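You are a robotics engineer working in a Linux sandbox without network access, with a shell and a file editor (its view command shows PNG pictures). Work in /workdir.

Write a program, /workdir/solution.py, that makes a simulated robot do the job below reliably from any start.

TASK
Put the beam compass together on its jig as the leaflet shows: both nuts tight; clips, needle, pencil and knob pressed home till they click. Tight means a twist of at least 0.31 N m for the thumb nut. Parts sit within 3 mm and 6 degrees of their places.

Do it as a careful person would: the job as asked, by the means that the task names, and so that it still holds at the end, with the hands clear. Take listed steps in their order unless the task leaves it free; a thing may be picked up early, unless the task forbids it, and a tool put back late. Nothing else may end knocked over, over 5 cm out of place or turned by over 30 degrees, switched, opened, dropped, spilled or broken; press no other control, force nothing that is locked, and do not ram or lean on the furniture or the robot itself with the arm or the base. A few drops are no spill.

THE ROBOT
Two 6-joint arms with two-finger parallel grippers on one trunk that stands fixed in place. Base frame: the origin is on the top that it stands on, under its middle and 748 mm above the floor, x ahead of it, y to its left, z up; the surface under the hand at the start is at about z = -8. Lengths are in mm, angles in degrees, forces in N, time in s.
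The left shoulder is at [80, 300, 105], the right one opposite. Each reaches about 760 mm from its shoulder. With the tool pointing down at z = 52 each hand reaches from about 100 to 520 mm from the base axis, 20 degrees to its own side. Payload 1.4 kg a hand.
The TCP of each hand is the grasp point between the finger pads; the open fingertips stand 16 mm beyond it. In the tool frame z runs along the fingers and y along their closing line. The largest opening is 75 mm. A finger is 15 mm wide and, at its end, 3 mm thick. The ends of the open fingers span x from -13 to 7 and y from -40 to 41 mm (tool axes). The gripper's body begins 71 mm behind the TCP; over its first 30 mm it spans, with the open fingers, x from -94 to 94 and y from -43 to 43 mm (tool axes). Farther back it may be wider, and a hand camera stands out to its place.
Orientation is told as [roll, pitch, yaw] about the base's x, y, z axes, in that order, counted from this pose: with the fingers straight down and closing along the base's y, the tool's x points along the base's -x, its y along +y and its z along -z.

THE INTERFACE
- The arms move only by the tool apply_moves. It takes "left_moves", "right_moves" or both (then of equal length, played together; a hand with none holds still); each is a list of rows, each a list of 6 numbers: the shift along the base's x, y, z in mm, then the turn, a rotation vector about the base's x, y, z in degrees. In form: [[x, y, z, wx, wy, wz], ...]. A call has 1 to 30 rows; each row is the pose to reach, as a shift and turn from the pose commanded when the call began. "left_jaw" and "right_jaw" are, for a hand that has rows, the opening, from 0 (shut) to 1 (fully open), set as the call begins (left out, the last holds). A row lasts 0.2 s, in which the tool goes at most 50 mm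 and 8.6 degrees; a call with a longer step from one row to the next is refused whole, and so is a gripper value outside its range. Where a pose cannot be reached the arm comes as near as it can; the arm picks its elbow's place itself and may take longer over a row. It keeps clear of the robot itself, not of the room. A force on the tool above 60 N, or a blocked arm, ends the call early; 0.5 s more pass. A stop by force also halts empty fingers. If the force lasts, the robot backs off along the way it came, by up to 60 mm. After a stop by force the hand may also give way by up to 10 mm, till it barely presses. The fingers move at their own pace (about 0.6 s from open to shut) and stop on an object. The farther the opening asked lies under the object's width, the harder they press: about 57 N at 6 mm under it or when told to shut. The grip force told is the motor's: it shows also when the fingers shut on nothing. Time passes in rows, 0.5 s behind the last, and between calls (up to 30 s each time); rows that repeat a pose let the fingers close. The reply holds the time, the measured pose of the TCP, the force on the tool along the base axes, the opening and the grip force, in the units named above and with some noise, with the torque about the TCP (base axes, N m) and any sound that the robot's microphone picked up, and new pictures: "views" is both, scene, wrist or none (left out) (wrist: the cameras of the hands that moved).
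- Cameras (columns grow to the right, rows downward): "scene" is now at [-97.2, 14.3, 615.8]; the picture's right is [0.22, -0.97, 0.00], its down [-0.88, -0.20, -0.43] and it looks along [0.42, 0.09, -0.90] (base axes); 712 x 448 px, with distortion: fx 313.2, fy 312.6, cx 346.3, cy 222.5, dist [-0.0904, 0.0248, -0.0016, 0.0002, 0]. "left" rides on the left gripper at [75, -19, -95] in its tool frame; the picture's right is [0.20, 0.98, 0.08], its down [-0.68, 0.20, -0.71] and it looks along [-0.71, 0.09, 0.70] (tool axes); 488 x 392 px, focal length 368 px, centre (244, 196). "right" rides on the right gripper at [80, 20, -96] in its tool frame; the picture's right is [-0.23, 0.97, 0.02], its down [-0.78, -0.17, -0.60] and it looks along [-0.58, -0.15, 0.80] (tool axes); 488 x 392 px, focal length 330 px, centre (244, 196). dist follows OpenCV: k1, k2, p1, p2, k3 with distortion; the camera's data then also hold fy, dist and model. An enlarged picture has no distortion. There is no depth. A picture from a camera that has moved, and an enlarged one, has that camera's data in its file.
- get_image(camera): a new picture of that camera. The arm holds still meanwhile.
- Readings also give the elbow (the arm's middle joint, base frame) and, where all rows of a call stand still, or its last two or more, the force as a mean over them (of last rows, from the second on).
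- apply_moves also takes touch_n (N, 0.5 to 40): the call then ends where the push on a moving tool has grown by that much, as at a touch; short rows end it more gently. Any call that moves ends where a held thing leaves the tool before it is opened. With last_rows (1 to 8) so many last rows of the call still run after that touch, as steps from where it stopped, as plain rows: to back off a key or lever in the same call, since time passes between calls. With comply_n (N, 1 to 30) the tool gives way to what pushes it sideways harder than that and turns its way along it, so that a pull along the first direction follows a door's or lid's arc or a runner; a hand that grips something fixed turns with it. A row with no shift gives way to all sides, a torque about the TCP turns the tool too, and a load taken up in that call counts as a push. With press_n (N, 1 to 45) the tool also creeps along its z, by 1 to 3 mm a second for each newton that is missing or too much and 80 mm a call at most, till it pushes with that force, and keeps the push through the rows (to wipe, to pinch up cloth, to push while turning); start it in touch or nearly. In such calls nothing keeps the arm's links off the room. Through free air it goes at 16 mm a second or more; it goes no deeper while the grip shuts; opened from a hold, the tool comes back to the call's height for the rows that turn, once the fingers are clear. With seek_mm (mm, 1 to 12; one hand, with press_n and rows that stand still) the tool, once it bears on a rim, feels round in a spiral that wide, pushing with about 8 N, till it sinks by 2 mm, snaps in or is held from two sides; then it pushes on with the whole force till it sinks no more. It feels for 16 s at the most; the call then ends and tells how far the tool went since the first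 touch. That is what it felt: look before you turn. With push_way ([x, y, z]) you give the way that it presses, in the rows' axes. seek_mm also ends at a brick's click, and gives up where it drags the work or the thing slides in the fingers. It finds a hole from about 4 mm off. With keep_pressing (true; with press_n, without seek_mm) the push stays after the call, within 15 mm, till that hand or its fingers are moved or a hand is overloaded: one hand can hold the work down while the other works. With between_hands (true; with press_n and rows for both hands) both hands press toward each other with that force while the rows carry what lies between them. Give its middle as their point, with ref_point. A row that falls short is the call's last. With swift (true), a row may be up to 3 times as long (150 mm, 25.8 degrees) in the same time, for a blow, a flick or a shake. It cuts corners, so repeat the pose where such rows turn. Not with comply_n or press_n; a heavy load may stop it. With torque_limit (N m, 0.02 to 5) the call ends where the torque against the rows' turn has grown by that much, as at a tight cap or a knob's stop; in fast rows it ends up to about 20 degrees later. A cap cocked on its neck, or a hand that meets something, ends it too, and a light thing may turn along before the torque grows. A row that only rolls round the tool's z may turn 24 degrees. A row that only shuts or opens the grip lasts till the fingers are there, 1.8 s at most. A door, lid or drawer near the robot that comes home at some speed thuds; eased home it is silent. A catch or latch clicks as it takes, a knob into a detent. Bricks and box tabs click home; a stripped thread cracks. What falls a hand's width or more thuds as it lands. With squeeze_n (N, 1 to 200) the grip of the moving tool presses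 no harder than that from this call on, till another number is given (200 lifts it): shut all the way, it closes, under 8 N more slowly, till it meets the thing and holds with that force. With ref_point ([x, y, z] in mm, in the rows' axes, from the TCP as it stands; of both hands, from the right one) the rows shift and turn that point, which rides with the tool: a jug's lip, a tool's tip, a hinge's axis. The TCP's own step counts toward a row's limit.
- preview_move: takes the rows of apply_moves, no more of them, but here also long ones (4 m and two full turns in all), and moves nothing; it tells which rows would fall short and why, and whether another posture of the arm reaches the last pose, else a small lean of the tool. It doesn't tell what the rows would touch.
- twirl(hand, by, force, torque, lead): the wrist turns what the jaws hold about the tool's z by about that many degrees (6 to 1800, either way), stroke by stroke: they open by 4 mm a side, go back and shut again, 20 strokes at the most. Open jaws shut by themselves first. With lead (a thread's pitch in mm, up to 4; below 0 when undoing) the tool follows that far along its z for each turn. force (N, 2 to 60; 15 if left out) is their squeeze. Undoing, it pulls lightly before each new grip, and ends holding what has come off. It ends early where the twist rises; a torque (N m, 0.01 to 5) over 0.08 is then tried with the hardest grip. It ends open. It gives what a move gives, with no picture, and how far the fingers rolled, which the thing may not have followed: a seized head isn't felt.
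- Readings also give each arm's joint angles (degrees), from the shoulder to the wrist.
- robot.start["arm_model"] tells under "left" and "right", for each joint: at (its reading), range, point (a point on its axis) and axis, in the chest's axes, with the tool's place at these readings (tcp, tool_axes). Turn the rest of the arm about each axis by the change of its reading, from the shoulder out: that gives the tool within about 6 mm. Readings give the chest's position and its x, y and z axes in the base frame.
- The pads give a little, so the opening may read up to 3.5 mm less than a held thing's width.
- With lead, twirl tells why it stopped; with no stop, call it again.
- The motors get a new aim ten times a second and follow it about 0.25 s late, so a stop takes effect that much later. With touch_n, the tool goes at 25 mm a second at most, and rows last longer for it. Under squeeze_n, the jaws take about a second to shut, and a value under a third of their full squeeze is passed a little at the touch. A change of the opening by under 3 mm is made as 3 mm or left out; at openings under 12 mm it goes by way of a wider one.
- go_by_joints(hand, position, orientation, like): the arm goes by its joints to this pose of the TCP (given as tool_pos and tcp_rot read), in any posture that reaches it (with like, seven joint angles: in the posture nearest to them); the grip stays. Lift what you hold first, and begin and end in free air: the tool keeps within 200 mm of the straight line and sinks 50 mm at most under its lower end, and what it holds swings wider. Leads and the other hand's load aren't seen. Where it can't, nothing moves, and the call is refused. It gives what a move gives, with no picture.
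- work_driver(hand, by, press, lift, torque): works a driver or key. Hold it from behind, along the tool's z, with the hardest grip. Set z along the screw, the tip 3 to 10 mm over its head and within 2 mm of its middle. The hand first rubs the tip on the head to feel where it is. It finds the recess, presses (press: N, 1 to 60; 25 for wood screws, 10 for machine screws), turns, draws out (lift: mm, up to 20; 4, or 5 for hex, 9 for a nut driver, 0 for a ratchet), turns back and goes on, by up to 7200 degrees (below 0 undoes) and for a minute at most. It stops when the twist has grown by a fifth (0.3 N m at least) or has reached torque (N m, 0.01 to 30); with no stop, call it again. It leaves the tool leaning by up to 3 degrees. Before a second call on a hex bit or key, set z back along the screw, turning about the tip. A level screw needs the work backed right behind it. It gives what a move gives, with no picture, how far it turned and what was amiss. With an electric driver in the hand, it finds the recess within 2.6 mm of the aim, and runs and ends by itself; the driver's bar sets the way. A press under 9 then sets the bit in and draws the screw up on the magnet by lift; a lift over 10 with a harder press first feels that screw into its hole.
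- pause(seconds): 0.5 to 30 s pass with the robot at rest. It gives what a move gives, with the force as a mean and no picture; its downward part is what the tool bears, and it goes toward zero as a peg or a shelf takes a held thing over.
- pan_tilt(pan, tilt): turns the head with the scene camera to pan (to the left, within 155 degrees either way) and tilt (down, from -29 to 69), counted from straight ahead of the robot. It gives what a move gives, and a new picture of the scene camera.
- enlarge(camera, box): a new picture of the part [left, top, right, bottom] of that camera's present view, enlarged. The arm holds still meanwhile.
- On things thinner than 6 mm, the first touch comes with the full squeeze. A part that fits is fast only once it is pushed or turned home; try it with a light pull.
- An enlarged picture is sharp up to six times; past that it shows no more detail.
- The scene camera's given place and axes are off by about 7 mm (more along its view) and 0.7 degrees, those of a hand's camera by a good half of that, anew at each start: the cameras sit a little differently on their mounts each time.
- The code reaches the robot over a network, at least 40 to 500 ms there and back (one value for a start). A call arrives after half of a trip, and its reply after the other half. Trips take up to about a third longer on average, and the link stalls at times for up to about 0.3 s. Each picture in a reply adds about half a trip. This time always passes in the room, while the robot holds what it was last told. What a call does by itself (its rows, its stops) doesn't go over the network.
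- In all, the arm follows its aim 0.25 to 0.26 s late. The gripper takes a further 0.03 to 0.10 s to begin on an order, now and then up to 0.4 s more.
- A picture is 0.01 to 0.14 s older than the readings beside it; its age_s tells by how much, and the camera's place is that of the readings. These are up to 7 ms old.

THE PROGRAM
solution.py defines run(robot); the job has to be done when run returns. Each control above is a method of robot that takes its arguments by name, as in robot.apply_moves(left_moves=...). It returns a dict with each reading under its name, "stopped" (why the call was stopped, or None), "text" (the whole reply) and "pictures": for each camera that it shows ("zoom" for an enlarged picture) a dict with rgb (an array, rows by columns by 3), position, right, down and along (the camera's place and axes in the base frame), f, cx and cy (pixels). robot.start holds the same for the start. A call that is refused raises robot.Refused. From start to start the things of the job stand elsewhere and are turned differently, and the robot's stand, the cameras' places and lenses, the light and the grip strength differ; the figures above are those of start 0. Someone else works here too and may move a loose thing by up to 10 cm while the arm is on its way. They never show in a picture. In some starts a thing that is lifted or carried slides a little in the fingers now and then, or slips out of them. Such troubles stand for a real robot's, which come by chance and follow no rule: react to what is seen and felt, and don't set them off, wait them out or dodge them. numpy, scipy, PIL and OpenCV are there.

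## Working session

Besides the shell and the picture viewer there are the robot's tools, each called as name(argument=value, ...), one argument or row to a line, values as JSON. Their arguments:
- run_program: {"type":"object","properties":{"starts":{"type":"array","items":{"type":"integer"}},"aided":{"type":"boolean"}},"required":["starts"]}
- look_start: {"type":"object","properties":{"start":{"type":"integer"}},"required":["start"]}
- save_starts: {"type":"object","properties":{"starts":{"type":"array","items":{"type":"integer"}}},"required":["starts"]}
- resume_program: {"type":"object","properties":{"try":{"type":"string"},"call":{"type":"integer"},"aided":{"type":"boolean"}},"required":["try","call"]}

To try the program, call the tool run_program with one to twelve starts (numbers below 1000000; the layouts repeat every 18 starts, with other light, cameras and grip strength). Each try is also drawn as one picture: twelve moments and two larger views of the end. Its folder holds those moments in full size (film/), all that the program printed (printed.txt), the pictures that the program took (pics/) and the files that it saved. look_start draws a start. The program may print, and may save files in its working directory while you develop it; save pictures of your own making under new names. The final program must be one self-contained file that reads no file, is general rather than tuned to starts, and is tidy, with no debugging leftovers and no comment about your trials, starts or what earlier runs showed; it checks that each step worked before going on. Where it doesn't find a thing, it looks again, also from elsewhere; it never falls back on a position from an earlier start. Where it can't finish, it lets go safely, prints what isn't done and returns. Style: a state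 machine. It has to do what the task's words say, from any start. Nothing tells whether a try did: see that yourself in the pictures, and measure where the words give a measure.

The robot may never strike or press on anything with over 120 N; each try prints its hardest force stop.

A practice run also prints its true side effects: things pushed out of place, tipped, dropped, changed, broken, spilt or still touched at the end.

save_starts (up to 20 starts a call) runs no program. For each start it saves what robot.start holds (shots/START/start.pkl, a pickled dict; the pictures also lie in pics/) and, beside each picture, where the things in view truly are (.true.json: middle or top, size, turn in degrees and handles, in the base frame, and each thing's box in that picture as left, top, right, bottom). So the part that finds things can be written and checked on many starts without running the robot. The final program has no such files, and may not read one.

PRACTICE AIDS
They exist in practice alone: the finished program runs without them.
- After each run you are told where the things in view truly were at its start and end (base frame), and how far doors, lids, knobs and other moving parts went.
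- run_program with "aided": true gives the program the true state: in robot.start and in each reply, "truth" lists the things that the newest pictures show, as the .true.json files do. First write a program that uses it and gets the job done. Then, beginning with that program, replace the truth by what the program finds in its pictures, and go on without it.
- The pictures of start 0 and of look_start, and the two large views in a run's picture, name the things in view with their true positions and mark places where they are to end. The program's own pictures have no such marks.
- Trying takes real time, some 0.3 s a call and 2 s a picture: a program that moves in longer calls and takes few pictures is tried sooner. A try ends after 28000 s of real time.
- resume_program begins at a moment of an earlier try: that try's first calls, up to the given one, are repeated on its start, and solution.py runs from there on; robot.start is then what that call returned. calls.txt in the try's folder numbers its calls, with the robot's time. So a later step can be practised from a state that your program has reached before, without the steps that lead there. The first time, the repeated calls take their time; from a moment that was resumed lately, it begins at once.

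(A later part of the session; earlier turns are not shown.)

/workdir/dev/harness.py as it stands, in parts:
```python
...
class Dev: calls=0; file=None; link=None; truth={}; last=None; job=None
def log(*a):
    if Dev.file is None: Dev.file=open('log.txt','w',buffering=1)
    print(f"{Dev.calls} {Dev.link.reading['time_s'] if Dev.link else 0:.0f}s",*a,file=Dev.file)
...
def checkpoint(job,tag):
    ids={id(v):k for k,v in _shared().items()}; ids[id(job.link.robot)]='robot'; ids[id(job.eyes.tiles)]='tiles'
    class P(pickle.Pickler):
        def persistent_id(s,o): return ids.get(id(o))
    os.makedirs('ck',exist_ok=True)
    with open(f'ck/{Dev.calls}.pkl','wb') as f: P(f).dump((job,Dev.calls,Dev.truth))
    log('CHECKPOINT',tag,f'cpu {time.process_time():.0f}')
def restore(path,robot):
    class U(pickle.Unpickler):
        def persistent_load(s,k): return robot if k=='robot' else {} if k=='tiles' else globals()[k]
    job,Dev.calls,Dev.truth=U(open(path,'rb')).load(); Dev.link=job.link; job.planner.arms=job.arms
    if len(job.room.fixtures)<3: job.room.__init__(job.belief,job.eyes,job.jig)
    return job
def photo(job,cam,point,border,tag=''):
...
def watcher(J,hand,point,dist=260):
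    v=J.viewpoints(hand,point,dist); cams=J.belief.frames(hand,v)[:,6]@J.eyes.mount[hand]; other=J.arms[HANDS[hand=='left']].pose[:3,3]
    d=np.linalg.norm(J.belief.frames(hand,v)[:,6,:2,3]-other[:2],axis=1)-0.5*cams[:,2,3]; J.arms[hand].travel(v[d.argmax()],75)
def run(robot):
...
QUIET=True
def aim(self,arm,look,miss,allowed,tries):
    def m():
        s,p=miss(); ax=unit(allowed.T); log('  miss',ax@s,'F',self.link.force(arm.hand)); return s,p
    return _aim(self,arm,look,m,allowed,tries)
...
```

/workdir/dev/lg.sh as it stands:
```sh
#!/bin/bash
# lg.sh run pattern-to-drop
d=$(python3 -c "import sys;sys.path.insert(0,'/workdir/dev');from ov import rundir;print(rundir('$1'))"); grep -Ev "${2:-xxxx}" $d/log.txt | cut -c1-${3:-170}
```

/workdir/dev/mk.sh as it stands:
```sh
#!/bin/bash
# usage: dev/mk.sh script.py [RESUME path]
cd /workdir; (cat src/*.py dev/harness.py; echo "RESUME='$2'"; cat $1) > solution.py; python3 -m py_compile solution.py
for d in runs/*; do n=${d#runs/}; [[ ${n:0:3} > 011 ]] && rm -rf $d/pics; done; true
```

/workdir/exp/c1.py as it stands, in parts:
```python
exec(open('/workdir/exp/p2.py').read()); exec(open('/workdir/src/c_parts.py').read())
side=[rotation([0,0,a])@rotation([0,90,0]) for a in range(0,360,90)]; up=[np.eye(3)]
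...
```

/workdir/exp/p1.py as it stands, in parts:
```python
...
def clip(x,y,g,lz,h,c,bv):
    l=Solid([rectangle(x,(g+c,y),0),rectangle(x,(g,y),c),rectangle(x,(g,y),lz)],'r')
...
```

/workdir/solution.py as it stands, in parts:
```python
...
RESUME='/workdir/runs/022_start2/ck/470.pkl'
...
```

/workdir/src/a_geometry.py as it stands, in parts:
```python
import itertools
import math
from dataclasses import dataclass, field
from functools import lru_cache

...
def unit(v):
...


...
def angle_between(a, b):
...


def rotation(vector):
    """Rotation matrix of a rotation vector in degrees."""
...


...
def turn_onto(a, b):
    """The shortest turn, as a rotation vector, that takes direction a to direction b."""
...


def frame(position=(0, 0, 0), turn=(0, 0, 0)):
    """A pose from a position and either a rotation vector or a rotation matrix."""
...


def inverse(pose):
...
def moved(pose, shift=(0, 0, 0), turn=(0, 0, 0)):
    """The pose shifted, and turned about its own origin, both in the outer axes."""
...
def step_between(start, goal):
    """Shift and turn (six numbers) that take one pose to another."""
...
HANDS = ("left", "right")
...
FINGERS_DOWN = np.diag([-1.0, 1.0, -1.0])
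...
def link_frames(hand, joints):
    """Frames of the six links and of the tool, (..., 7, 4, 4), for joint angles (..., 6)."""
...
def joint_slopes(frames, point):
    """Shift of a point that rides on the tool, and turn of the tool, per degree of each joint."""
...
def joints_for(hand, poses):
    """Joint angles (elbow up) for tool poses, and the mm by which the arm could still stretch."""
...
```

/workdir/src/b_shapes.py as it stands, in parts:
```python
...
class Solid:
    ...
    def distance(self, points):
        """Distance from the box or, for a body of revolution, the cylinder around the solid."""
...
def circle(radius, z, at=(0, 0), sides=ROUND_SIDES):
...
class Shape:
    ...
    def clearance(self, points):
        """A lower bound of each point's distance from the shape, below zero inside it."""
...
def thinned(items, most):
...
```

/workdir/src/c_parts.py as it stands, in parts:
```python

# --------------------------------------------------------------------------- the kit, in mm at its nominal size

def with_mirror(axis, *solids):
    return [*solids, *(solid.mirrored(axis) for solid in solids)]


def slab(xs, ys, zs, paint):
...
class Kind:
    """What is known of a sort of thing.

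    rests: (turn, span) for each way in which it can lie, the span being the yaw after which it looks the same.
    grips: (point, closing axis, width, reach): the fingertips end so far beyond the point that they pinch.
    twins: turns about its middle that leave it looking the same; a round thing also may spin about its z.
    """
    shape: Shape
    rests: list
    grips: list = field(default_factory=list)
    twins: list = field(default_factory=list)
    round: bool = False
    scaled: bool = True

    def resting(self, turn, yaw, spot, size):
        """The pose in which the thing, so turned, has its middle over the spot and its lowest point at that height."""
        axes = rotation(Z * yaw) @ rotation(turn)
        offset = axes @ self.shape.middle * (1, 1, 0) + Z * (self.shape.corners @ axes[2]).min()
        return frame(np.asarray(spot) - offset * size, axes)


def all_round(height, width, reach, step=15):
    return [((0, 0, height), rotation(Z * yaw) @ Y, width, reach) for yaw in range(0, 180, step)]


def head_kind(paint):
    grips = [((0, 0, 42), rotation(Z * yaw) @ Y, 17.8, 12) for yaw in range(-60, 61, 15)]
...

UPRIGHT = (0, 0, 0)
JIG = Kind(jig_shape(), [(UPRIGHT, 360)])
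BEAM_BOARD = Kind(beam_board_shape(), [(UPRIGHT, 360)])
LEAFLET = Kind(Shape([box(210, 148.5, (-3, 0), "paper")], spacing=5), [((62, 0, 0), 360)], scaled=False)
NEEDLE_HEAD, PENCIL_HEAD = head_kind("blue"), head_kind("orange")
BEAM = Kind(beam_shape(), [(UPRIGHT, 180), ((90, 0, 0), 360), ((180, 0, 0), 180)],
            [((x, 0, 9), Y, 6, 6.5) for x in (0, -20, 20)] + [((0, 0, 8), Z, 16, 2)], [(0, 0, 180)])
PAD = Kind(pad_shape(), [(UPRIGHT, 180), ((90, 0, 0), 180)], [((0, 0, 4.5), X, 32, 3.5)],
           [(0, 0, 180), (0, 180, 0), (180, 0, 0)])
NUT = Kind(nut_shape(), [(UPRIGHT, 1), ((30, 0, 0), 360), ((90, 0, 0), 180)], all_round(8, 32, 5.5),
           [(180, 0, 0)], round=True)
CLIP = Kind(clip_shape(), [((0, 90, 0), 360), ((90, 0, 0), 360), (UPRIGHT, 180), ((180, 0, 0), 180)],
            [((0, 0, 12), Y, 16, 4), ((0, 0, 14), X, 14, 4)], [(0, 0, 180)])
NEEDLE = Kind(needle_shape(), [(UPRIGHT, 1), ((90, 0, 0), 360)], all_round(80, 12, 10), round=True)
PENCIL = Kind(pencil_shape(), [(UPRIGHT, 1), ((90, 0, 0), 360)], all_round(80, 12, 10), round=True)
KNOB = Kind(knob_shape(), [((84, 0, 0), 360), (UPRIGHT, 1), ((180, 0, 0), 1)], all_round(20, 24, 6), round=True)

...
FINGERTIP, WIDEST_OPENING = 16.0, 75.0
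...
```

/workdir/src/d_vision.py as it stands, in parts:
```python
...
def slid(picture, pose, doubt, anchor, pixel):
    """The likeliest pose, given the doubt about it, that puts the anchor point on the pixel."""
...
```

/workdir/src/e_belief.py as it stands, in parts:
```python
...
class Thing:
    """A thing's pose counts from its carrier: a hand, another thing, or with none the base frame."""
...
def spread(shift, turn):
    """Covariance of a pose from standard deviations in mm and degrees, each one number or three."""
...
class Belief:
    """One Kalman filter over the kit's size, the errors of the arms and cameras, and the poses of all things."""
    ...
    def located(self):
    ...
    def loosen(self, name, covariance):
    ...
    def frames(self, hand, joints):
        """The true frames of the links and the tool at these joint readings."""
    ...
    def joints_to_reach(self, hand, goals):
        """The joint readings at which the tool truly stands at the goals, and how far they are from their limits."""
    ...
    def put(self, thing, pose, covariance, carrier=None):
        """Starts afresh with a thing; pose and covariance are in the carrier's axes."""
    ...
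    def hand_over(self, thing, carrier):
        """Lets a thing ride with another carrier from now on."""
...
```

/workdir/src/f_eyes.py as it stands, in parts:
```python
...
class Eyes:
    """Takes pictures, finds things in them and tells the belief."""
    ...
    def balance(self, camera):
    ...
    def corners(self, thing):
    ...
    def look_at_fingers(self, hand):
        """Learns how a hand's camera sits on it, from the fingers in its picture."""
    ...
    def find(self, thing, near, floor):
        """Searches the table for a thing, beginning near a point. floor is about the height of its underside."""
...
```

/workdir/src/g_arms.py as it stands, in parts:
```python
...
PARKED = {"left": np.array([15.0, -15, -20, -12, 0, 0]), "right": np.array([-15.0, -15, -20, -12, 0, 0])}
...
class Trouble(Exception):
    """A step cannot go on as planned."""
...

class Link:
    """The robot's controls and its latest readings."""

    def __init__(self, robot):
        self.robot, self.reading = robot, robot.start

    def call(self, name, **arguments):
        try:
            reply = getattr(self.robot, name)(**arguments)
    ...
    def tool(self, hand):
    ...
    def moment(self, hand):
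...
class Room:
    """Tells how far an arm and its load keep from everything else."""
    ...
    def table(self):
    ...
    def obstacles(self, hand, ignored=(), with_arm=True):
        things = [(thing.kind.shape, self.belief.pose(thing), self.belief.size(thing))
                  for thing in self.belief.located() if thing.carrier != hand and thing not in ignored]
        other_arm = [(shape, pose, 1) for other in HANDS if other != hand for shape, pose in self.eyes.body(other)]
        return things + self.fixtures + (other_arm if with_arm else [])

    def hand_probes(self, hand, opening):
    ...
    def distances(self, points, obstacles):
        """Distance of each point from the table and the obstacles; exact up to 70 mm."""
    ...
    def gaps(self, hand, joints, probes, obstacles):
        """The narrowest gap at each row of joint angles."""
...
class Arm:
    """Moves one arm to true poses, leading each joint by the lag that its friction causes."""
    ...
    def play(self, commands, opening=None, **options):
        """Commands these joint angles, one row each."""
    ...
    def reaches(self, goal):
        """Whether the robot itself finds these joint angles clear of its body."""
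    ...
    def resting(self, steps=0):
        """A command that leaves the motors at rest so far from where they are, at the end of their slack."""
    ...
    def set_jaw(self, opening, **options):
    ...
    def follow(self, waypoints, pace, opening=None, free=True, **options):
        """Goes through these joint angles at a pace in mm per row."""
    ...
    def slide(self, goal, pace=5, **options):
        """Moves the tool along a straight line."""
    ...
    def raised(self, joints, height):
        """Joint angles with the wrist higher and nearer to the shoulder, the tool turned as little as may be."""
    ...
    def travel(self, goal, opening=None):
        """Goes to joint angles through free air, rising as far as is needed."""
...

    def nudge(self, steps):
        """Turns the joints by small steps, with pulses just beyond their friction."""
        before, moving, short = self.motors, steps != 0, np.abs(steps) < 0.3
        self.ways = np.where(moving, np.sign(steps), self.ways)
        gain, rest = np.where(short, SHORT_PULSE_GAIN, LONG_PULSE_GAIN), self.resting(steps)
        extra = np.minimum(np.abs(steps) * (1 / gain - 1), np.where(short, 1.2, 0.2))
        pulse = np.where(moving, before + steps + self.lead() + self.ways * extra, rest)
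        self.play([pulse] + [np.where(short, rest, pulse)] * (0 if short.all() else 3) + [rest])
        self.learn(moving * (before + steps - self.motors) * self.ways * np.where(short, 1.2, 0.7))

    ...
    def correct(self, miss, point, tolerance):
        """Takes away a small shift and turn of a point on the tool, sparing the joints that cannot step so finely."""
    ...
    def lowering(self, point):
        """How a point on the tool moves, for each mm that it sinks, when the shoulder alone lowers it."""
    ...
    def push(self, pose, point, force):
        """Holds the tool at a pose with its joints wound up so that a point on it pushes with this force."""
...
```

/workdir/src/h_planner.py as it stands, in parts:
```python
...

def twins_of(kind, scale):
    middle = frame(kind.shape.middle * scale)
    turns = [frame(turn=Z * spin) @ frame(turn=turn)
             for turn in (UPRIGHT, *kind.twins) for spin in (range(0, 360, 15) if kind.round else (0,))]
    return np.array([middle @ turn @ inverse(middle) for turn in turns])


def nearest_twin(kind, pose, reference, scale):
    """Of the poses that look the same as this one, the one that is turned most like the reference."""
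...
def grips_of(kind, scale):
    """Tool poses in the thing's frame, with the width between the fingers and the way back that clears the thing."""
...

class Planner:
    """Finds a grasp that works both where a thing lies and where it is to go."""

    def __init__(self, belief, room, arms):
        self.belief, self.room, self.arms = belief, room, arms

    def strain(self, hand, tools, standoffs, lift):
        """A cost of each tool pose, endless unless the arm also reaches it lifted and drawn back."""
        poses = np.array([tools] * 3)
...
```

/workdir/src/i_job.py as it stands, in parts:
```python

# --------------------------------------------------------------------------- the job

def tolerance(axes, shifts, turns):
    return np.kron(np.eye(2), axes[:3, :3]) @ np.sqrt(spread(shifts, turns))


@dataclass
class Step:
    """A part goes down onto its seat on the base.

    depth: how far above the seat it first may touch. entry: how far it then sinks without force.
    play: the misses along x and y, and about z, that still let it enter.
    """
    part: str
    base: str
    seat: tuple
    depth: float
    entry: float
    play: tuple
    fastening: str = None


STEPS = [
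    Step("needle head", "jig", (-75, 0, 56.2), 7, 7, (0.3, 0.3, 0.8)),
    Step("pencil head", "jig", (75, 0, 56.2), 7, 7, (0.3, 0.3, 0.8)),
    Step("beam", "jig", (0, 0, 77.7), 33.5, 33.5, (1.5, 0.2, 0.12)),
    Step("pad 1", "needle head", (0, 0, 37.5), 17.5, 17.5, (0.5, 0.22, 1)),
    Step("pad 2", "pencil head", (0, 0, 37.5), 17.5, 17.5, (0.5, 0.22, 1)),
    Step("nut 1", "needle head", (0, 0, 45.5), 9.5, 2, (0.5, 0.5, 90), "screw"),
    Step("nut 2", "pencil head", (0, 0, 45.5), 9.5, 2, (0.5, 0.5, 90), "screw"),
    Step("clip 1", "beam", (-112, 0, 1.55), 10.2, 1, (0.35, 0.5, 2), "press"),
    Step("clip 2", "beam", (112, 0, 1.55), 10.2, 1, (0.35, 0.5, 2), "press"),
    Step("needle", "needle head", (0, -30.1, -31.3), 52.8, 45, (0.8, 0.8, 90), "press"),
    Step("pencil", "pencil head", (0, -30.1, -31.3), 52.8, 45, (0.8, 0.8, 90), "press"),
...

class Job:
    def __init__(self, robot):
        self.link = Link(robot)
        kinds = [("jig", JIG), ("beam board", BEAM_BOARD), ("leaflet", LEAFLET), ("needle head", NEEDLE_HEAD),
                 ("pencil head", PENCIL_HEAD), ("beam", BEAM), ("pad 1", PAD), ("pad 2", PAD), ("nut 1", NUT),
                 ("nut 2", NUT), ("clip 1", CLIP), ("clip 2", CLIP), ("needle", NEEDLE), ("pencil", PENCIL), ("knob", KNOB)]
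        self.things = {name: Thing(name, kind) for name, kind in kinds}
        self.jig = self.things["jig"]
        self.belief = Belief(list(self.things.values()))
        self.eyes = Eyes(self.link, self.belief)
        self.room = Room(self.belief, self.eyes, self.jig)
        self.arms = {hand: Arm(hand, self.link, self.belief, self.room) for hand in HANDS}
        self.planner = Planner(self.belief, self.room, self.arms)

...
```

```bash
cd /workdir; python3 - <<'E'
p='src/c_parts.py'; s=open(p).read()
s=s.replace('''    twins: turns about its middle that leave it looking the same; a round thing also may spin about its z.
''','''    twins: turns about its middle that leave it looking the same; a round thing also may spin about its z.
    stands: the turns in which it may be set down.
''')
s=s.replace('''    round: bool = False
''','''    stands: tuple = (UPRIGHT,)
    round: bool = False
''')
s=s.replace('UPRIGHT = (0, 0, 0)\nJIG','JIG').replace('''nominal size

def with_mirror''','''nominal size

UPRIGHT = (0, 0, 0)


def with_mirror''')
s=s.replace('''def all_round(height, width, reach, step=15):
    return [((0, 0, height), rotation(Z * yaw) @ Y, width, reach) for yaw in range(0, 180, step)]


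''','')
s=s.replace('all_round(8, 32, 5.5)','[((0, 0, 8), Y, 32, 5.5)]').replace('all_round(80, 12, 10), round','[((0, 0, 80), Y, 12, 10)], stands=(), round').replace('all_round(20, 24, 6), round','[((0, 0, 20), Y, 24, 6)],\n            round')
s=s.replace("X, 14, 4)], [(0, 0, 180)])","X, 14, 4)], [(0, 0, 180)], (UPRIGHT, (0, 90, 0)))")
open(p,'w').write(s)
p='src/h_planner.py'; s=open(p).read()
a=s.index('@dataclass'); b=s.index('def twins_of'); c=s.index('class Planner')
s=s[:a].rstrip()+'''
STOPOVER_SPOTS = np.array([(0, -44, 21.8), (-120, -44, 21.8), (120, -44, 21.8)])
STOPOVER_COST = 6


@dataclass
class Move:
    """A hand takes a thing, with its tool at a pose that counts from the thing, and brings it to the target."""
    hand: str
    tool: np.ndarray
    width: float
    opening: float
    standoff: float
    target: np.ndarray
    final: bool
    cost: float


'''+s[b:c]+'''def cheapest_route(costs):
    """The cost of up to three moves from place 0 to place 1, and (hand, place, twin, grip) of both ends of each."""
    best, levels = costs.min(axis=2), []
    lying = np.where(np.arange(costs.shape[1]) == 1, 0, np.inf)
    for _ in range(3):
        holding = (best + lying[:, None]).min(axis=1)
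        levels.insert(0, (holding, lying))
        lying = (best + holding[:, None]).min(axis=(0, 2)) + STOPOVER_COST
        total, lying[:2] = lying[0] - STOPOVER_COST, (np.inf, 0)
    place, route = 0, []
    for holding, lying in levels:
        if place != 1:
            hand, grip = np.unravel_index((best[:, place] + holding).argmin(), holding.shape)
            ends = place, (best[hand, :, grip] + lying).argmin()
            route += [(hand, end, costs[hand, end, :, grip].argmin(), grip) for end in ends]
            place = ends[1]
    return total, route


class Planner:
    """Finds grasps that bring a thing to its goal, if need be by way of stopovers on the jig's base."""

    def __init__(self, belief, room, reachable):
        self.belief, self.room, self.reachable = belief, room, reachable
        self.shunned = []

    def stopovers(self, thing):
        kind, scale, poses = thing.kind, self.belief.scale, []
        obstacles = self.room.obstacles(None, [thing], with_arm=False)
        for spot, turn in itertools.product(STOPOVER_SPOTS * scale, kind.stands):
            for yaw in range(0, dict(kind.rests)[turn], 30):
                pose = kind.resting(turn, yaw, spot, scale)
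                points = carry(pose, thinned(kind.shape.points, 100) * scale)
                underside = points[points[:, 2] < spot[2] + 1] / scale - 3 * Z
                if (JIG.shape.clearance(underside).max() < 0
                        and self.room.distances(carry(self.room.table(), points + 9 * Z), obstacles).min() > 8):
                    poses.append(self.room.table() @ pose)
        return poses

    def strain(self, hand, tools, standoffs, lifts, least_margins):
        """A cost of each tool pose, endless unless the arm also reaches it lifted and drawn back."""
        poses = np.array([tools] * 3)
        poses[1, :, 2, 3] += lifts
        poses[2, :, :3, 3] -= tools[:, :3, 2] * standoffs[:, None]
        joints, margins = self.belief.joints_to_reach(hand, poses)
        margin, lean = margins.min(axis=0), np.degrees(np.arccos(np.clip(-tools[:, 2, 2], -1, 1)))
        cost = np.minimum(lean / 25, 2) * lean / 25 + (np.maximum(14 - margin, 0) / 7) ** 2
        cost += (joints[0, :, 5] / 100) ** 2 + (joints[0, :, 4] / 45) ** 4
        for failed_hand, failed in self.shunned:
            cost += (failed_hand == hand) * 8 * np.exp(-np.sum((joints[0] - failed) ** 2, axis=1) / 25 ** 2)
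        return np.where(margin > least_margins, cost, np.inf)

    def crowding(self, hand, joints, width, obstacles, spares):
        """A cost of the nearness of other things, the narrowest gap, and the widest opening that is worth having."""
        choices = []
        for spare in spares:
            gap = self.room.gaps(hand, joints, self.room.hand_probes(hand, width + spare), obstacles)[0]
            choices.append(((max(5 - gap, 0) / 2.5) ** 2 + (spares[0] - spare) / 10, gap, width + spare))
            if gap > 5:
                break
        return min(choices)

    def grips(self, thing):
        """The ways to grip a thing. For one that is held, the last of them is the present grip."""
        tools, widths, standoffs = grips_of(thing.kind, round(self.belief.scale, 2))
        if thing.carrier not in HANDS:
            return tools, widths, standoffs
        present = inverse(thing.pose)
        like = np.abs(twins_of(thing.kind, 1)[:, None] @ tools - present)[..., :3].sum(axis=(2, 3)).min(axis=0).argmin()
        return np.vstack([tools, [present]]), np.r_[widths, widths[like]], np.r_[standoffs, standoffs[like]]

    def search(self, thing, places, lift, straight):
        """The first move of the cheapest route from the first of the places to the second, or None."""
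        (tools, widths, standoffs), twins = self.grips(thing), twins_of(thing.kind, self.belief.scale)
        poses = (np.array(places)[:, None] @ twins)[:, :, None] @ tools
        present = (np.arange(len(tools)) == len(tools) - 1) & (thing.carrier in HANDS)
        worth_trying = -poses[..., 2, 2] > np.where(poses[..., 2, 3] < 50, 0.45, -0.15)
        worth_trying[1] &= -poses[1, ..., 2, 2] > (np.where(present, 0.99, 0.999) if straight else -1)
        costs = np.full((2, *worth_trying.shape), np.inf)
        grip = np.nonzero(worth_trying)[2]
        for cost, hand in zip(costs, HANDS):
            cost[worth_trying] = self.strain(hand, poses[worth_trying], standoffs[grip], lift, 3 - 3 * present[grip])
            if straight:
                cost[1] += 10 * np.isinf(cost[1].min(axis=1)).mean()
            if thing.carrier in HANDS:
                cost[0] = np.inf
                cost[0, 0, -1] = 0 if hand == thing.carrier else np.inf
        obstacles = self.room.obstacles(None, [thing], with_arm=False)
        openings = {(side, 0, 0, len(tools) - 1): 0 for side in (0, 1) if thing.carrier in HANDS}
        for _ in range(1500):
            total, route = cheapest_route(costs)
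            if total == np.inf:
                break
            joints = {end: self.belief.joints_to_reach(HANDS[end[0]], poses[end[1:]])[0] for end in route}
            unchecked = [end for end in joints if end not in openings]
            for end in unchecked:
                spares = (9,) if end[1] == 1 else (20, 13, 8)
                cost, gap, openings[end] = self.crowding(HANDS[end[0]], joints[end], widths[end[3]], obstacles, spares)
                costs[end] += cost if gap > (-3 if present[end[3]] else 0.5) else np.inf
            if unchecked:
                continue
            (side, _, twin, grip), (_, place, other_twin, _) = route[:2]
            refused = [end for end in route[thing.carrier in HANDS:2] if not self.reachable(HANDS[side], joints[end])]
            if not refused:
                return Move(HANDS[side], twins[twin] @ tools[grip], widths[grip], openings[route[0]], standoffs[grip],
                            places[place] @ twins[other_twin] @ inverse(twins[twin]), place == 1, total)
            costs[refused[0]] = np.inf
        return None

    def first_move(self, thing, goal, lift, straight):
        """How to begin bringing a thing to its goal, or None. A straight grip points down at the goal."""
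        ends = [self.belief.pose(thing), goal]
        move = self.search(thing, ends, lift, straight)
        if move is None or move.cost > STOPOVER_COST + 3:
            move = self.search(thing, ends + self.stopovers(thing), lift, straight) or move
        return move
'''
open(p,'w').write(s)

p='src/i_job.py'; s=open(p).read()
head=s[:s.index('class Job')].replace('--- the job','--- the assembly')
open(p,'w').write(head+'''class Assembly:
    """Knows where each part belongs, and looks how far it is from there."""

    def __init__(self, things, belief, eyes):
        self.things, self.belief, self.eyes, self.jig = things, belief, eyes, things["jig"]

    def seat(self, step):
        """Where the step's part belongs, by where its base is now."""
        belief, base, jig = self.belief, self.things[step.base], self.belief.pose(self.jig)
        mouth = nearest_twin(base.kind, belief.pose(base), jig, belief.scale)
        mouth = mouth @ frame((step.seat + Z * step.depth) * belief.scale)
        pose = moved(mouth, turn=turn_onto(mouth[:3, 2], jig[:3, 2])) @ frame(-Z * step.depth * belief.scale)
        if step.part == "beam":
            first, second = (carry(inverse(pose) @ belief.pose(self.things[name]), 50 * Z * belief.scale)
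                             for name in HEADS)
            pose = pose @ frame(Y * (first + second) / 2, turn_onto(X, (second - first) * (1, 1, 0)))
        return pose

    def offset(self, step):
        """Shift and turn of the step's part from its seat, in the seat's axes."""
        part, seat = self.things[step.part], self.seat(step)
        pose = nearest_twin(part.kind, self.belief.pose(part), seat, self.belief.scale)
        return step_between(frame(), inverse(seat) @ pose)

    def height(self, step):
        return self.offset(step)[2]

    def nose(self, step):
        """The middle of the part's underside."""
        return carry(self.seat(step), self.offset(step)[:3])

    def tool_for(self, step, height):
        """The tool pose that holds the step's part so high above its seat."""
        part, seat = self.things[step.part], self.seat(step) @ frame(Z * height)
        pose = nearest_twin(part.kind, self.belief.pose(part), seat, self.belief.scale)
        return seat @ inverse(pose) @ self.belief.pose(part.carrier)

    def expect(self, step, height=0):
        """Supposes that the part sits so high above its seat."""
        part, pose = self.things[step.part], self.seat(step) @ frame(Z * height)
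        doubt = spread((0.5, 0.5, 1), min(2, 60 / part.kind.shape.radius))
        self.belief.put(part, inverse(self.belief.pose(self.jig)) @ pose, doubt, self.jig)

    def unsettle(self):
        """Allows for what a touch does to the jig and the parts that sit loosely on it."""
        self.belief.loosen(self.jig, spread((0.2, 0.2, 0), (0, 0, 0.07)))
        for thing in self.belief.located():
            if thing.carrier is self.jig:
                self.belief.loosen(thing, spread((0.25, 0.25, 0.05), min(0.7, 25 / thing.kind.shape.radius)))

    def watch(self, step, *cameras):
        """Looks at the step's part together with what it goes onto. Tells whether any camera saw the part."""
        part = self.things[step.part]
        points = np.vstack([self.eyes.corners(part), carry(self.seat(step), circle(20, step.depth - 15))])
        names = dict.fromkeys(["jig", *(HEADS if step.part == "beam" else ()), step.base, step.part])
        return any([self.eyes.look(camera, [self.things[name] for name in names], points, 12)[-1]
                    for camera in cameras])
''')
s=open(p).read().replace('STEPS = [','HEADS = ("needle head", "pencil head")\nSTEPS = [')
s=s.replace('''    fastening: str = None
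''','''    fastening: str = None

    @property
    def lift(self):
        return max(self.depth + 9, 17)
''')
a=s.index('def tolerance'); b=s.index('@dataclass'); s=s[:a]+s[b:]
open(p,'w').write(s)
E
git mv 2>/dev/null; mv src/i_job.py src/i_assembly.py
cat > src/j_hands.py <<'E'


# --------------------------------------------------------------------------- handling

TIGHT_TORQUE = 0.7  # N m as read, which includes the wrist's friction
SEATED_TORQUE = 0.2
FULL_SQUEEZE, LIGHT_SQUEEZE = 200, 20


def tolerance(axes, shifts, turns):
    return np.kron(np.eye(2), axes[:3, :3]) @ np.sqrt(spread(shifts, turns))


class Hand:
    """What one arm can do, guided by its camera."""

    def __init__(self, arm, eyes, assembly):
        self.arm, self.eyes, self.assembly = arm, eyes, assembly
        self.name, self.link, self.belief, self.room = arm.hand, arm.link, arm.belief, arm.room

    def park(self):
        if np.abs(self.arm.joints - PARKED[self.name]).max() > 5:
            self.arm.travel(PARKED[self.name])

    def hover(self, tool, height, opening=None):
        self.arm.travel(self.arm.raised(self.belief.joints_to_reach(self.name, tool)[0], height), opening)

    def viewpoints(self, point, distance):
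        """Joint angles, well clear of everything, at which the camera sees a point from that distance."""
        turns = [rotation(Z * yaw) @ rotation((roll, pitch, 0)) @ FINGERS_DOWN
                 for yaw in range(-180, 180, 20) for pitch in (-20, 0, 20, 40, 55) for roll in (-25, 0, 25)]
        ahead = carry(self.eyes.mount[self.name], unit((0, -0.15, 1)) * distance)
        tools = np.array([frame(point - turn @ ahead, turn) for turn in turns])
        joints, margins = self.belief.joints_to_reach(self.name, tools)
        joints = thinned(joints[(margins > 8) & (np.abs(joints[:, 0]) < 75)], 60)
        if len(joints):
            probes = self.room.hand_probes(self.name, WIDEST_OPENING)
            joints = joints[self.room.gaps(self.name, joints, probes, self.room.obstacles(self.name)) > 45]
        return joints

    def calibrate(self):
        """Shows the jig to the camera in postures that differ as much as may be."""
        arm, jig = self.arm, self.assembly.jig
        views = np.vstack([self.viewpoints(carry(self.belief.pose(jig), 50 * Z), distance) for distance in (280, 380)])
        seen = [arm.joints]
        for count in range(5):
            apart = np.linalg.norm(views[:, None] - np.array(seen), axis=2).min(axis=1)
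            seen.append(views[apart.argmax() if count else apart.argmin()])
            arm.travel(seen[-1], 40 if count == 0 else WIDEST_OPENING)
            if count == 0:
                self.eyes.balance(self.name)
                self.eyes.look_at_fingers(self.name)
                arm.set_jaw(WIDEST_OPENING)
            self.eyes.look(self.name, [jig], border=40)

    def aim(self, look, miss, allowed, tries):
        """Looks and corrects by turns until the miss, a step and the point that it is about, is small enough.

        Gives the last miss as a share of what is allowed."""
        for count in range(tries + 1):
            look()
            step, point = miss()
            share = np.abs(np.linalg.solve(allowed, step)).max()
            if share < 1 or count == tries:
                return share
            self.arm.correct(step, point, allowed)

    def aim_tips(self, look, goal, shifts, turns):
        def miss():
            tips = self.arm.pose @ frame(Z * FINGERTIP)
            return step_between(tips, goal() @ frame(Z * FINGERTIP)), tips[:3, 3]

        if self.aim(look, miss, tolerance(self.arm.pose, shifts, turns), 5) > 2.5:
            raise Trouble(f"the {self.name} hand does not get into place")

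    def holds(self):
        return self.arm.opening > 2 and self.link.reading[f"{self.name}_gripper_force"] > 8

    def inspect_grip(self, thing):
        """Sees how the thing sits in the fingers, where it may have slid."""
        for shift, turn in ((1, 1.5), (4, 12)):
            self.belief.loosen(thing, spread(shift, turn))
            if self.holds() and self.eyes.look(self.name, [thing]) == [True]:
                return
        raise Trouble(f"the {thing.name} is not in the hand as it should be")

    def take(self, thing, move, lift):
        def goal(back):
            return self.belief.pose(thing) @ move.tool @ frame(-Z * back)

        def look(border=15):
            if self.eyes.look(self.name, [thing], border=border) == [False]:
                raise Missing(f"the {thing.name} is not where it was")

        self.hover(goal(move.standoff), 45, max(move.opening, 50))
        look(30)
        self.arm.slide(goal(move.standoff), 8, opening=move.opening)
        self.aim_tips(look, lambda: goal(move.standoff), (2, (move.opening - move.width) / 8, 2), 1.5)
        self.arm.slide(goal(0), 4)
        self.aim_tips(look, lambda: goal(0), (1.2, 1.5, 1), 1.5)
        self.arm.set_jaw(0, squeeze_n=FULL_SQUEEZE)
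        self.belief.hand_over(thing, self.name)
        self.arm.slide(moved(self.arm.pose, Z * lift), 6)
        self.inspect_grip(thing)

    def let_go(self, thing, standoff):
        self.arm.set_jaw(self.arm.opening + 11)
        self.belief.hand_over(thing, self.assembly.jig)
        self.arm.slide(self.arm.pose @ frame(-Z * standoff), 6)

    def set_down(self, thing, move):
        def goal(height):
            return moved(move.target, Z * height) @ inverse(thing.pose)

        def look():
            self.eyes.look(self.name, [self.assembly.jig, thing], self.eyes.corners(thing), 70)

        look()
        self.arm.slide(goal(5), 6)
        self.aim_tips(look, lambda: goal(4), (2.5, 2.5, 2), 2)
        spot = self.belief.pose(thing)[:3, 3]
        self.arm.dip(spot, spot[2] - move.target[2, 3] + 0.5)
        self.let_go(thing, move.standoff)
        self.belief.loosen(thing, spread(1.5, 3))
        look()

    def insert(self, step):
        """Aims the held part just over its seat's mouth and dips it in, until it sinks."""
        arm, assembly = self.arm, self.assembly
        top, entry = step.depth * self.belief.scale, np.clip(step.entry, 3, 5)
        entered = top - min(0.4 * step.entry, 1.5)

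        def look():
            if not assembly.watch(step, self.name):
                self.inspect_grip(assembly.things[step.part])

        def miss():
            nose, away = assembly.nose(step), np.r_[aside, top, 0, 0, 0] - assembly.offset(step)
            return np.kron(np.eye(2), assembly.seat(step)[:3, :3]) @ away - 4 * arm.lowering(nose), nose

        assembly.watch(step, self.name, "scene")
        arm.slide(assembly.tool_for(step, top + 6), 5)
        for way in ((0, 0), (0, 0), (0, 1), (0, -1), (1, 0), (-1, 0)):
            aside = 1.3 * np.multiply(way, step.play[:2])
            assembly.watch(step, "scene")
            allowed = tolerance(assembly.seat(step), (*step.play[:2], 1), step.play[2:])
            allowed[:, 2] = 2 * arm.lowering(assembly.nose(step))
            self.aim(look, miss, allowed, 14)
            for _ in range(2):
                arm.dip(assembly.nose(step), assembly.height(step) - top + entry + 1)
                assembly.unsettle()
                self.belief.loosen(assembly.things[step.part], spread(0.3, 0.5))
                look()
                if assembly.height(step) < entered:
                    return
            arm.dip(assembly.nose(step), -4.5)
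        raise Trouble(f"the {step.part} does not enter")

    def lower(self, step, height):
        self.arm.slide(self.assembly.tool_for(step, height), 4, free=False)
        self.belief.loosen(self.assembly.things[step.part], spread(0.5, 0.5))
        self.assembly.watch(step, self.name)

    def ring(self, step, height):
        """Joint angles, clockwise, along the longest turn that the hand can make around the nut."""
        above = self.assembly.seat(step) @ frame(Z * (height + 3 + FINGERTIP))
        poses = np.array([above @ frame(turn=rotation(Z * yaw) @ FINGERS_DOWN) for yaw in range(360, -360, -3)])
        joints, margins = self.belief.joints_to_reach(self.name, poses)
        return max((run[1:] for run in np.split(joints, np.flatnonzero(margins < 2))), key=len)

    def wind(self, step):
        """Turns the held nut as far as the wrist goes. True once it is tight."""
        def ahead():
            ring = self.ring(step, max(self.assembly.height(step) - 1.5, -0.3))
            return ring[ring[:, 5] < self.arm.joints[5] - 2]

        with contextlib.suppress(Stopped):
            while len(ahead()) > 2 and self.link.moment(self.name)[2] < SEATED_TORQUE:
                self.arm.follow(ahead()[:40], 33, free=False, squeeze_n=LIGHT_SQUEEZE, torque_limit=SEATED_TORQUE)
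        for joints in ahead()[:15]:
            self.arm.play([joints] * 2, squeeze_n=FULL_SQUEEZE)
            if self.link.moment(self.name)[2] > TIGHT_TORQUE:
                self.arm.set_jaw(0)
                return True
        return False

    def screw(self, step):
        """Screws the nut down, stroke by stroke, until it is tight on its seat."""
        arm, assembly = self.arm, self.assembly
        for _ in range(40):
            height, start = assembly.height(step), arm.joints[5]
            tight = self.wind(step)
            assembly.unsettle()
            assembly.expect(step, max(height - (start - arm.joints[5]) / 240, 0))
            arm.set_jaw(56)
            if not assembly.watch(step, self.name):
                raise Missing(f"the {step.part} has left its stud")
            if tight and assembly.height(step) < 1.5:
                arm.slide(moved(arm.pose, Z * 22), 6)
                return
            ring = self.ring(step, assembly.height(step) + 1)
            arm.follow(np.vstack([ring[ring[:, 5] > arm.joints[5]][::-1], ring[0]]), 45)
            goal = moved(self.belief.frames(self.name, ring[0])[6], -Z)
            self.aim_tips(lambda: assembly.watch(step, self.name), lambda: goal, (1.2, 2, 1.2), (2, 2, 10))
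            arm.set_jaw(0, squeeze_n=LIGHT_SQUEEZE)
            arm.set_jaw(0)
        raise Trouble(f"the {step.part} does not get tight")

    def press(self, step):
        arm, assembly = self.arm, self.assembly
        for force in range(4, 50, 4):
            reply = arm.push(assembly.tool_for(step, assembly.height(step)), assembly.nose(step), -force * assembly.seat(step)[:3, 2])
            lag = joints_for(arm.hand, arm.told)[0] - arm.motors
            sl = joint_slopes(link_frames(arm.hand, arm.motors), self.link.tool(arm.hand)[:3, 3])
            log('PUSH', force, assembly.offset(step).round(1), 'F', self.link.force(arm.hand), self.link.moment(arm.hand), 'lag', lag.round(1), 'tau', np.degrees(self.link.force(arm.hand) @ sl[:3]) / 1000 + self.link.moment(arm.hand) @ sl[3:])
            photo(self, arm.hand, carry(assembly.seat(step), Z * step.depth), 45)
            if "click" in reply["text"] or assembly.height(step) < -8:
                break
        arm.set_jaw(0)
E
cat > src/k_job.py <<'E'


# --------------------------------------------------------------------------- the state machine

MOST_SETBACKS = 8
KIT = {"jig": JIG, "leaflet": LEAFLET, "beam board": BEAM_BOARD, "needle head": NEEDLE_HEAD, "pencil head": PENCIL_HEAD,
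       "beam": BEAM, "pad 1": PAD, "pad 2": PAD, "nut 1": NUT, "nut 2": NUT, "clip 1": CLIP, "clip 2": CLIP,
       "needle": NEEDLE, "pencil": PENCIL, "knob": KNOB}


class State(Enum):
    """Each state's value names the method of Job that does its work and returns the next state."""
    SURVEY = "survey"
    CHOOSE_STEP = "choose_step"
    LOCATE = "locate"
    PLAN = "plan"
    TAKE = "take"
    CARRY = "carry"
    SET_DOWN = "set_down"
    INSERT = "insert"
    PLACE = "place"
    SCREW = "screw"
    PRESS = "press"
    VERIFY = "verify"
    RECOVER = "recover"
    FINISH = "finish"
    DONE = None


class Job:
    def __init__(self, robot):
        self.link = Link(robot)
        self.things = {name: Thing(name, kind) for name, kind in KIT.items()}
        self.jig = self.things["jig"]
        self.belief = Belief(list(self.things.values()))
        self.eyes = Eyes(self.link, self.belief)
        self.room = Room(self.belief, self.eyes, self.jig)
        self.assembly = Assembly(self.things, self.belief, self.eyes)
        self.hands = {name: Hand(Arm(name, self.link, self.belief, self.room), self.eyes, self.assembly)
                      for name in HANDS}
        self.planner = Planner(self.belief, self.room, self.reachable)
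        self.state, self.todo, self.move, self.setbacks = State.SURVEY, list(STEPS), None, 0

    @property
    def step(self):
        return self.todo[0]

    @property
    def part(self):
        return self.things[self.step.part]

    @property
    def hand(self):
        return self.hands[self.move.hand]

    def run(self):
        while self.state is not State.DONE:
            try:
                self.state = getattr(self, self.state.value)()
            except Trouble as trouble:
                print(f"{self.state.name}: {trouble}")
                self.setbacks += 1
                self.state = State.RECOVER if self.setbacks <= MOST_SETBACKS else State.FINISH

    def reachable(self, hand, joints):
        self.hands[HANDS[hand == "left"]].park()
        return self.hands[hand].arm.reaches(joints)

    def choose_step(self):
        self.setbacks, self.planner.shunned = 0, []
        return State.LOCATE if self.todo else State.FINISH

    def locate(self):
        if self.part.pose is None or self.eyes.look("scene", [self.part], border=30) == [False]:
            near = self.belief.pose(self.jig if self.part.pose is None else self.part)[:3, 3]
            for hand in self.hands.values():
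                hand.park()
            self.eyes.tiles = {}
            if not self.eyes.find(self.part, near, self.room.table()[2, 3] + 4):
                raise Trouble(f"the {self.part.name} was not found")
        return State.PLAN

    def plan(self):
        step = self.step
        move = self.planner.first_move(self.part, self.assembly.seat(step), step.lift, step.fastening == "screw")
        if move is None:
            raise Trouble(f"no hand can bring the {step.part} to its place")
        self.move = move
        return State.CARRY if self.part.carrier in HANDS else State.TAKE

    def take(self):
        self.hand.take(self.part, self.move, self.step.lift)
        return State.PLAN

    def carry(self):
        lift = self.step.lift if self.move.final else 0
        self.hand.hover(moved(self.move.target, Z * lift) @ inverse(self.part.pose), 25)
        self.hand.inspect_grip(self.part)
        return State.INSERT if self.move.final else State.SET_DOWN

    def set_down(self):
        self.hand.set_down(self.part, self.move)
        return State.LOCATE

    def insert(self):
        self.hand.insert(self.step)
        return State(self.step.fastening)

    def place(self):
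        self.hand.lower(self.step, 1)
        self.hand.let_go(self.part, self.move.standoff)
        return State.VERIFY

    def screw(self):
        self.hand.screw(self.step)
        return State.VERIFY

    def press(self):
        if self.step.entry > 5:
            self.hand.lower(self.step, self.step.depth - self.step.entry + 5)
        self.hand.press(self.step)
        self.hand.let_go(self.part, self.move.standoff)
        return State.VERIFY

    def verify(self):
        self.assembly.unsettle()
        self.assembly.expect(self.step)
        if not self.assembly.watch(self.step, self.hand.name):
            raise Missing(f"the {self.step.part} is not on its seat")
        self.todo.pop(0)
        return State.CHOOSE_STEP

    def recover(self):
        self.hand.arm.slide(moved(self.hand.arm.pose, Z * self.step.lift), 6)
        if self.hand.holds():
            return State.PLAN
        if self.part.carrier in HANDS:
            self.belief.hand_over(self.part, None)
        self.hand.park()
        return State.LOCATE

    def finish(self):
        for hand in self.hands.values():
            hand.park()
        return State.DONE


def run(robot):
    Job(robot).run()
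E
python3 - <<'E'
import re
p='/workdir/src/i_assembly.py'; s=open(p).read()
s=s.replace('fastening: str = None','fastening: str = "place"').replace('(0.3, 0.3, 0.8)','(0.3, 0.3, 2, 2, 0.8)').replace('(1.5, 0.2, 0.12)','(1.5, 0.2, 2, 0.8, 0.12)').replace('(0.5, 0.22, 1)','(0.5, 0.22, 2, 2, 1)').replace('(0.5, 0.5, 90)','(0.5, 0.5, 2, 2, 90)').replace('(0.35, 0.5, 2)','(0.35, 0.5, 2, 2, 2)').replace('(0.8, 0.8, 90)','(0.8, 0.8, 1.5, 1.5, 90)').replace('and about z, that','and about x, y and z, that')
open(p,'w').write(s)
p='/workdir/src/a_geometry.py'; s=open(p).read()
s=s.replace('import itertools','import contextlib\nimport itertools').replace('from functools','from enum import Enum\nfrom functools'); open(p,'w').write(s)
p='/workdir/src/g_arms.py'; s=open(p).read()
s=s.replace('class Link:','class Missing(Trouble):\n    """A thing is not where it was believed to be."""\n\n\nclass Link:')
s=s.replace("if thing.carrier != hand and thing not in ignored]","if (hand is None or thing.carrier != hand) and thing not in ignored]")
open(p,'w').write(s)
p='/workdir/dev/harness.py'; s=open(p).read()
s=s.replace("; job.planner.arms=job.arms\n    if len(job.room.fixtures)<3: job.room.__init__(job.belief,job.eyes,job.jig)","")
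a=s.index('def aim(self,arm'); b=s.index('def nudge')
s=s[:a]+'''def aim(self,look,miss,allowed,tries):
    def m():
        s,p=miss(); ax=unit(allowed.T); log('  miss',ax@s,'F',self.link.force(self.name)); Dev.n+=1; return s,p
    Dev.n=0; r=_aim(self,look,m,allowed,tries)
    if tries>5 or r>1: log(' aim',Dev.n,round(r,1))
    return r
_aim=Hand.aim; Hand.aim=aim
def _wrap(name):
    f=getattr(Job,name)
    def g(J):
        if name in('choose_step','insert','press','screw','recover','set_down','carry','finish'): checkpoint(J,name+(' '+J.step.part if J.todo else ''))
        t=time.process_time(); step=J.step if J.todo else None
        try: r=f(J)
        except Trouble as e:
            log('TROUBLE',name,e); Dev.troubles=getattr(Dev,'troubles',0)+1
            if Dev.troubles>MAXTROUBLE: raise RuntimeError('too many')
            raise
        if name=='plan': m=J.move; log('PLAN',step.part,m.hand,'final' if m.final else 'stop',f'cost {m.cost:.1f} open {m.opening:.0f} lean {angle_between((J.belief.pose(J.part)@m.tool)[:3,2],-Z):.0f}/{angle_between((m.target@m.tool)[:3,2],-Z):.0f} cpu {time.process_time()-t:.1f}')
        if name in('insert','verify'): log(name.upper(),step.part,J.assembly.offset(step).round(1))
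        return r
    g.__name__=name; setattr(Job,name,g)
MAXTROUBLE=3
for _s in State:
    if _s.value and hasattr(Job,_s.value): _wrap(_s.value)
def wind(self,step):
    a=self.arm.joints[5]; h=self.assembly.height(step); r=_wind(self,step); log(' wind',round(h,1),round(a-self.arm.joints[5]),r); return r
_wind=Hand.wind; Hand.wind=wind
def dip(self,point,depth,*a):
    z=self.pose[2,3]; _dip(self,point,depth,*a); log(' dip',round(depth,1),round(z-self.pose[2,3],1),self.link.force(self.hand))
_dip=Arm.dip; Arm.dip=dip
'''+s[b:]
s=s.replace("v=J.viewpoints(hand,point,dist)","v=J.hands[hand].viewpoints(point,dist)").replace("J.arms[HANDS[hand=='left']].pose","J.hands[HANDS[hand=='left']].arm.pose").replace("J.arms[hand].travel","J.hands[hand].arm.travel")
open(p,'w').write(s)
E
cat > dev/x8.py <<'E'
def main(robot):
    J=restore(RESUME,robot)
    if not hasattr(J,'hands'):
        J.assembly=Assembly(J.things,J.belief,J.eyes); J.hands={h:Hand(a,J.eyes,J.assembly) for h,a in J.arms.items()}; J.planner=Planner(J.belief,J.room,J.reachable)
        J.state,J.todo,J.move,J.setbacks=State.CHOOSE_STEP,STEPS[6:],None,0
    J.run()
E
dev/mk.sh dev/x8.py /workdir/runs/024_start2/ck/490.pkl
```

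```text
(no output)
```

resume_program(
  try="024_start2",
  call=490,
)

```text
start 2: the program ran to its end; ended at 1118 s after 213 calls; force stops 0; side effects: none; picture: runs/025_start2/film.png
truly, at the start (base frame, mm): needle head middle [406.0, 161.0, 26.0], turned 63.0 degrees; pencil head middle [336.0, 346.0, 35.0], turned -176.0 degrees; compass beam middle [323.0, -289.0, 24.0], turned 4.0 degrees; pressure pad middle [241.0, 317.0, 19.0], turned -87.0 degrees; pressure pad middle [245.0, 242.0, 19.0], turned -87.0 degrees; thumb nut middle [188.0, 335.0, 14.0], turned 152.0 degrees; end clip middle [394.0, -75.0, 6.0], turned 95.0 degrees; thumb nut middle [290.0, 226.0, 14.0], turned -145.0 degrees; end clip middle [366.0, -201.0, 15.0], turned 179.0 degrees; compass needle middle [200.0, -203.0, 65.0], turned -86.0 degrees; holder pencil middle [204.0, -253.0, 70.0], turned -86.0 degrees; wooden knob middle [172.0, -155.0, 10.0], turned 160.0 degrees; beam board middle [320.0, -242.0, 31.0], turned -86.0 degrees; head board middle [249.0, 280.0, 7.0], turned -87.0 degrees; white t-shirt middle [356.0, -543.0, 37.0], its own corners (two of the hem, then the upper outer ends) [[353.0, -481.0, 4.0], [360.0, -544.0, 4.0], [264.0, -586.0, 4.0], [432.0, -491.0, 4.0]], the middle of its top edge [356.0, -634.0, 6.0], 19% lying open; flag middle [342.0, 549.0, 17.0], its own corners [[316.0, 472.0, 4.0], [282.0, 567.0, 0.0], [284.0, 633.0, 0.0], [439.0, 520.0, 1.0]], 36% lying open
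truly, at the end (base frame, mm): needle head middle [279.0, 86.0, 82.0], turned -89.0 degrees; pencil head middle [286.0, -62.0, 82.0], turned -89.0 degrees; compass beam middle [296.0, 12.0, 84.0], turned 93.0 degrees; pressure pad middle [293.0, 86.0, 96.0], turned -89.0 degrees; pressure pad middle [299.0, -62.0, 96.0], turned 90.0 degrees; thumb nut middle [293.0, 87.0, 107.0], turned 16.0 degrees; thumb nut middle [299.0, -62.0, 107.0], turned 57.0 degrees; end clip middle [366.0, -201.0, 15.0], turned 175.0 degrees; compass needle middle [200.0, -203.0, 65.0], turned -86.0 degrees; holder pencil middle [204.0, -253.0, 70.0], turned -86.0 degrees; wooden knob middle [172.0, -155.0, 10.0], turned 160.0 degrees; beam board middle [320.0, -242.0, 31.0], turned -86.0 degrees; head board middle [249.0, 279.0, 7.0], turned -87.0 degrees; laundry tray middle [350.0, -542.0, 25.0], turned -88.0 degrees
PLAN: no hand can bring the clip 1 to its place
PLAN: no hand can bring the clip 1 to its place
PLAN: no hand can bring the clip 1 to its place
crashed
```

```bash
cd /workdir; dev/lg.sh - 'see|nudge|photo|miss' 230
```

```text
490 772s CHECKPOINT choose_step nut 2 cpu 0
552 778s PLAN nut 2 left stop cost 12.0 open 52 lean 22/23 cpu 7.5
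562 817s PLAN nut 2 left stop cost 11.0 open 0 lean 22/22 cpu 0.9
562 817s CHECKPOINT carry nut 2 cpu 9
564 824s CHECKPOINT set_down nut 2 cpu 9
568 830s  dip 5.5 4.3 [-1.4  1.9  0.4]
576 844s PLAN nut 2 right final cost 2.0 open 52 lean 0/0 cpu 0.4
593 870s PLAN nut 2 right final cost 0.1 open 0 lean 1/0 cpu 0.0
593 870s CHECKPOINT carry nut 2 cpu 10
596 879s CHECKPOINT insert nut 2 cpu 10
607 889s  aim 4 0.7
608 892s  dip 8.4 8.1 [-2.2 -1.   0.9]
609 892s INSERT nut 2 [ 0.1 -0.1  5.9 -0.9 -1.1 -0. ]
609 892s CHECKPOINT screw nut 2 cpu 11
610 902s   CALL apply_moves {'swift': False, 'squeeze_n': 20, 'torque_limit': 0.2} None 
610 902s  wind 5.9 111 False
622 926s   CALL apply_moves {'swift': False, 'squeeze_n': 20, 'torque_limit': 0.2} None 
623 932s   CALL apply_moves {'swift': False, 'squeeze_n': 20, 'torque_limit': 0.2} None 
624 933s  wind 5.3 226 False
634 955s   CALL apply_moves {'swift': False, 'squeeze_n': 20, 'torque_limit': 0.2} None 
635 962s   CALL apply_moves {'swift': False, 'squeeze_n': 20, 'torque_limit': 0.2} None 
635 962s  wind 4.3 227 False
645 984s   CALL apply_moves {'swift': False, 'squeeze_n': 20, 'torque_limit': 0.2} None 
646 990s   CALL apply_moves {'swift': False, 'squeeze_n': 20, 'torque_limit': 0.2} None 
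646 990s  wind 3.3 227 False
656 1014s   CALL apply_moves {'swift': False, 'squeeze_n': 20, 'torque_limit': 0.2} None 
657 1020s   CALL apply_moves {'swift': False, 'squeeze_n': 20, 'torque_limit': 0.2} None 
657 1020s  wind 2.1 227 False
669 1044s   CALL apply_moves {'swift': False, 'squeeze_n': 20, 'torque_limit': 0.2} None 
670 1050s   CALL apply_moves {'swift': False, 'squeeze_n': 20, 'torque_limit': 0.2} None 
670 1050s  wind 1.0 226 False
680 1076s   CALL apply_moves {'swift': False, 'squeeze_n': 20, 'torque_limit': 0.2} None 
681 1079s   CALL apply_moves {'swift': False, 'squeeze_n': 20, 'torque_limit': 0.2} stopped in row 13 (right hand): the torque grew by the amount asked; the commanded pose is now the measured one stopped in row 13 (right hand): th
687 1086s  wind 0.1 177 True
691 1090s VERIFY nut 2 [ 0.1 -0.1 -0.3 -0.8  0.2 -0. ]
691 1090s CHECKPOINT choose_step clip 1 cpu 14
693 1093s TROUBLE plan no hand can bring the clip 1 to its place
693 1093s CHECKPOINT recover clip 1 cpu 15
696 1101s TROUBLE plan no hand can bring the clip 1 to its place
696 1101s CHECKPOINT recover clip 1 cpu 15
699 1108s TROUBLE plan no hand can bring the clip 1 to its place
699 1108s CHECKPOINT recover clip 1 cpu 16
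702 1114s TROUBLE plan no hand can bring the clip 1 to its place
702 1114s Traceback (most recent call last):
  File "solution.py", line 2086, in g
  File "solution.py", line 1945, in plan
<run_path>.Trouble: no hand can bring the clip 1 to its place

During handling of the above exception, another exception occurred:

Traceback (most recent call last):
  File "solution.py", line 2069, in run
  File "solution.py", line 2118, in main
  File "solution.py", line 1917, in run
  File "solution.py", line 2089, in g
RuntimeError: too many

702 1114s END cpu 17
```

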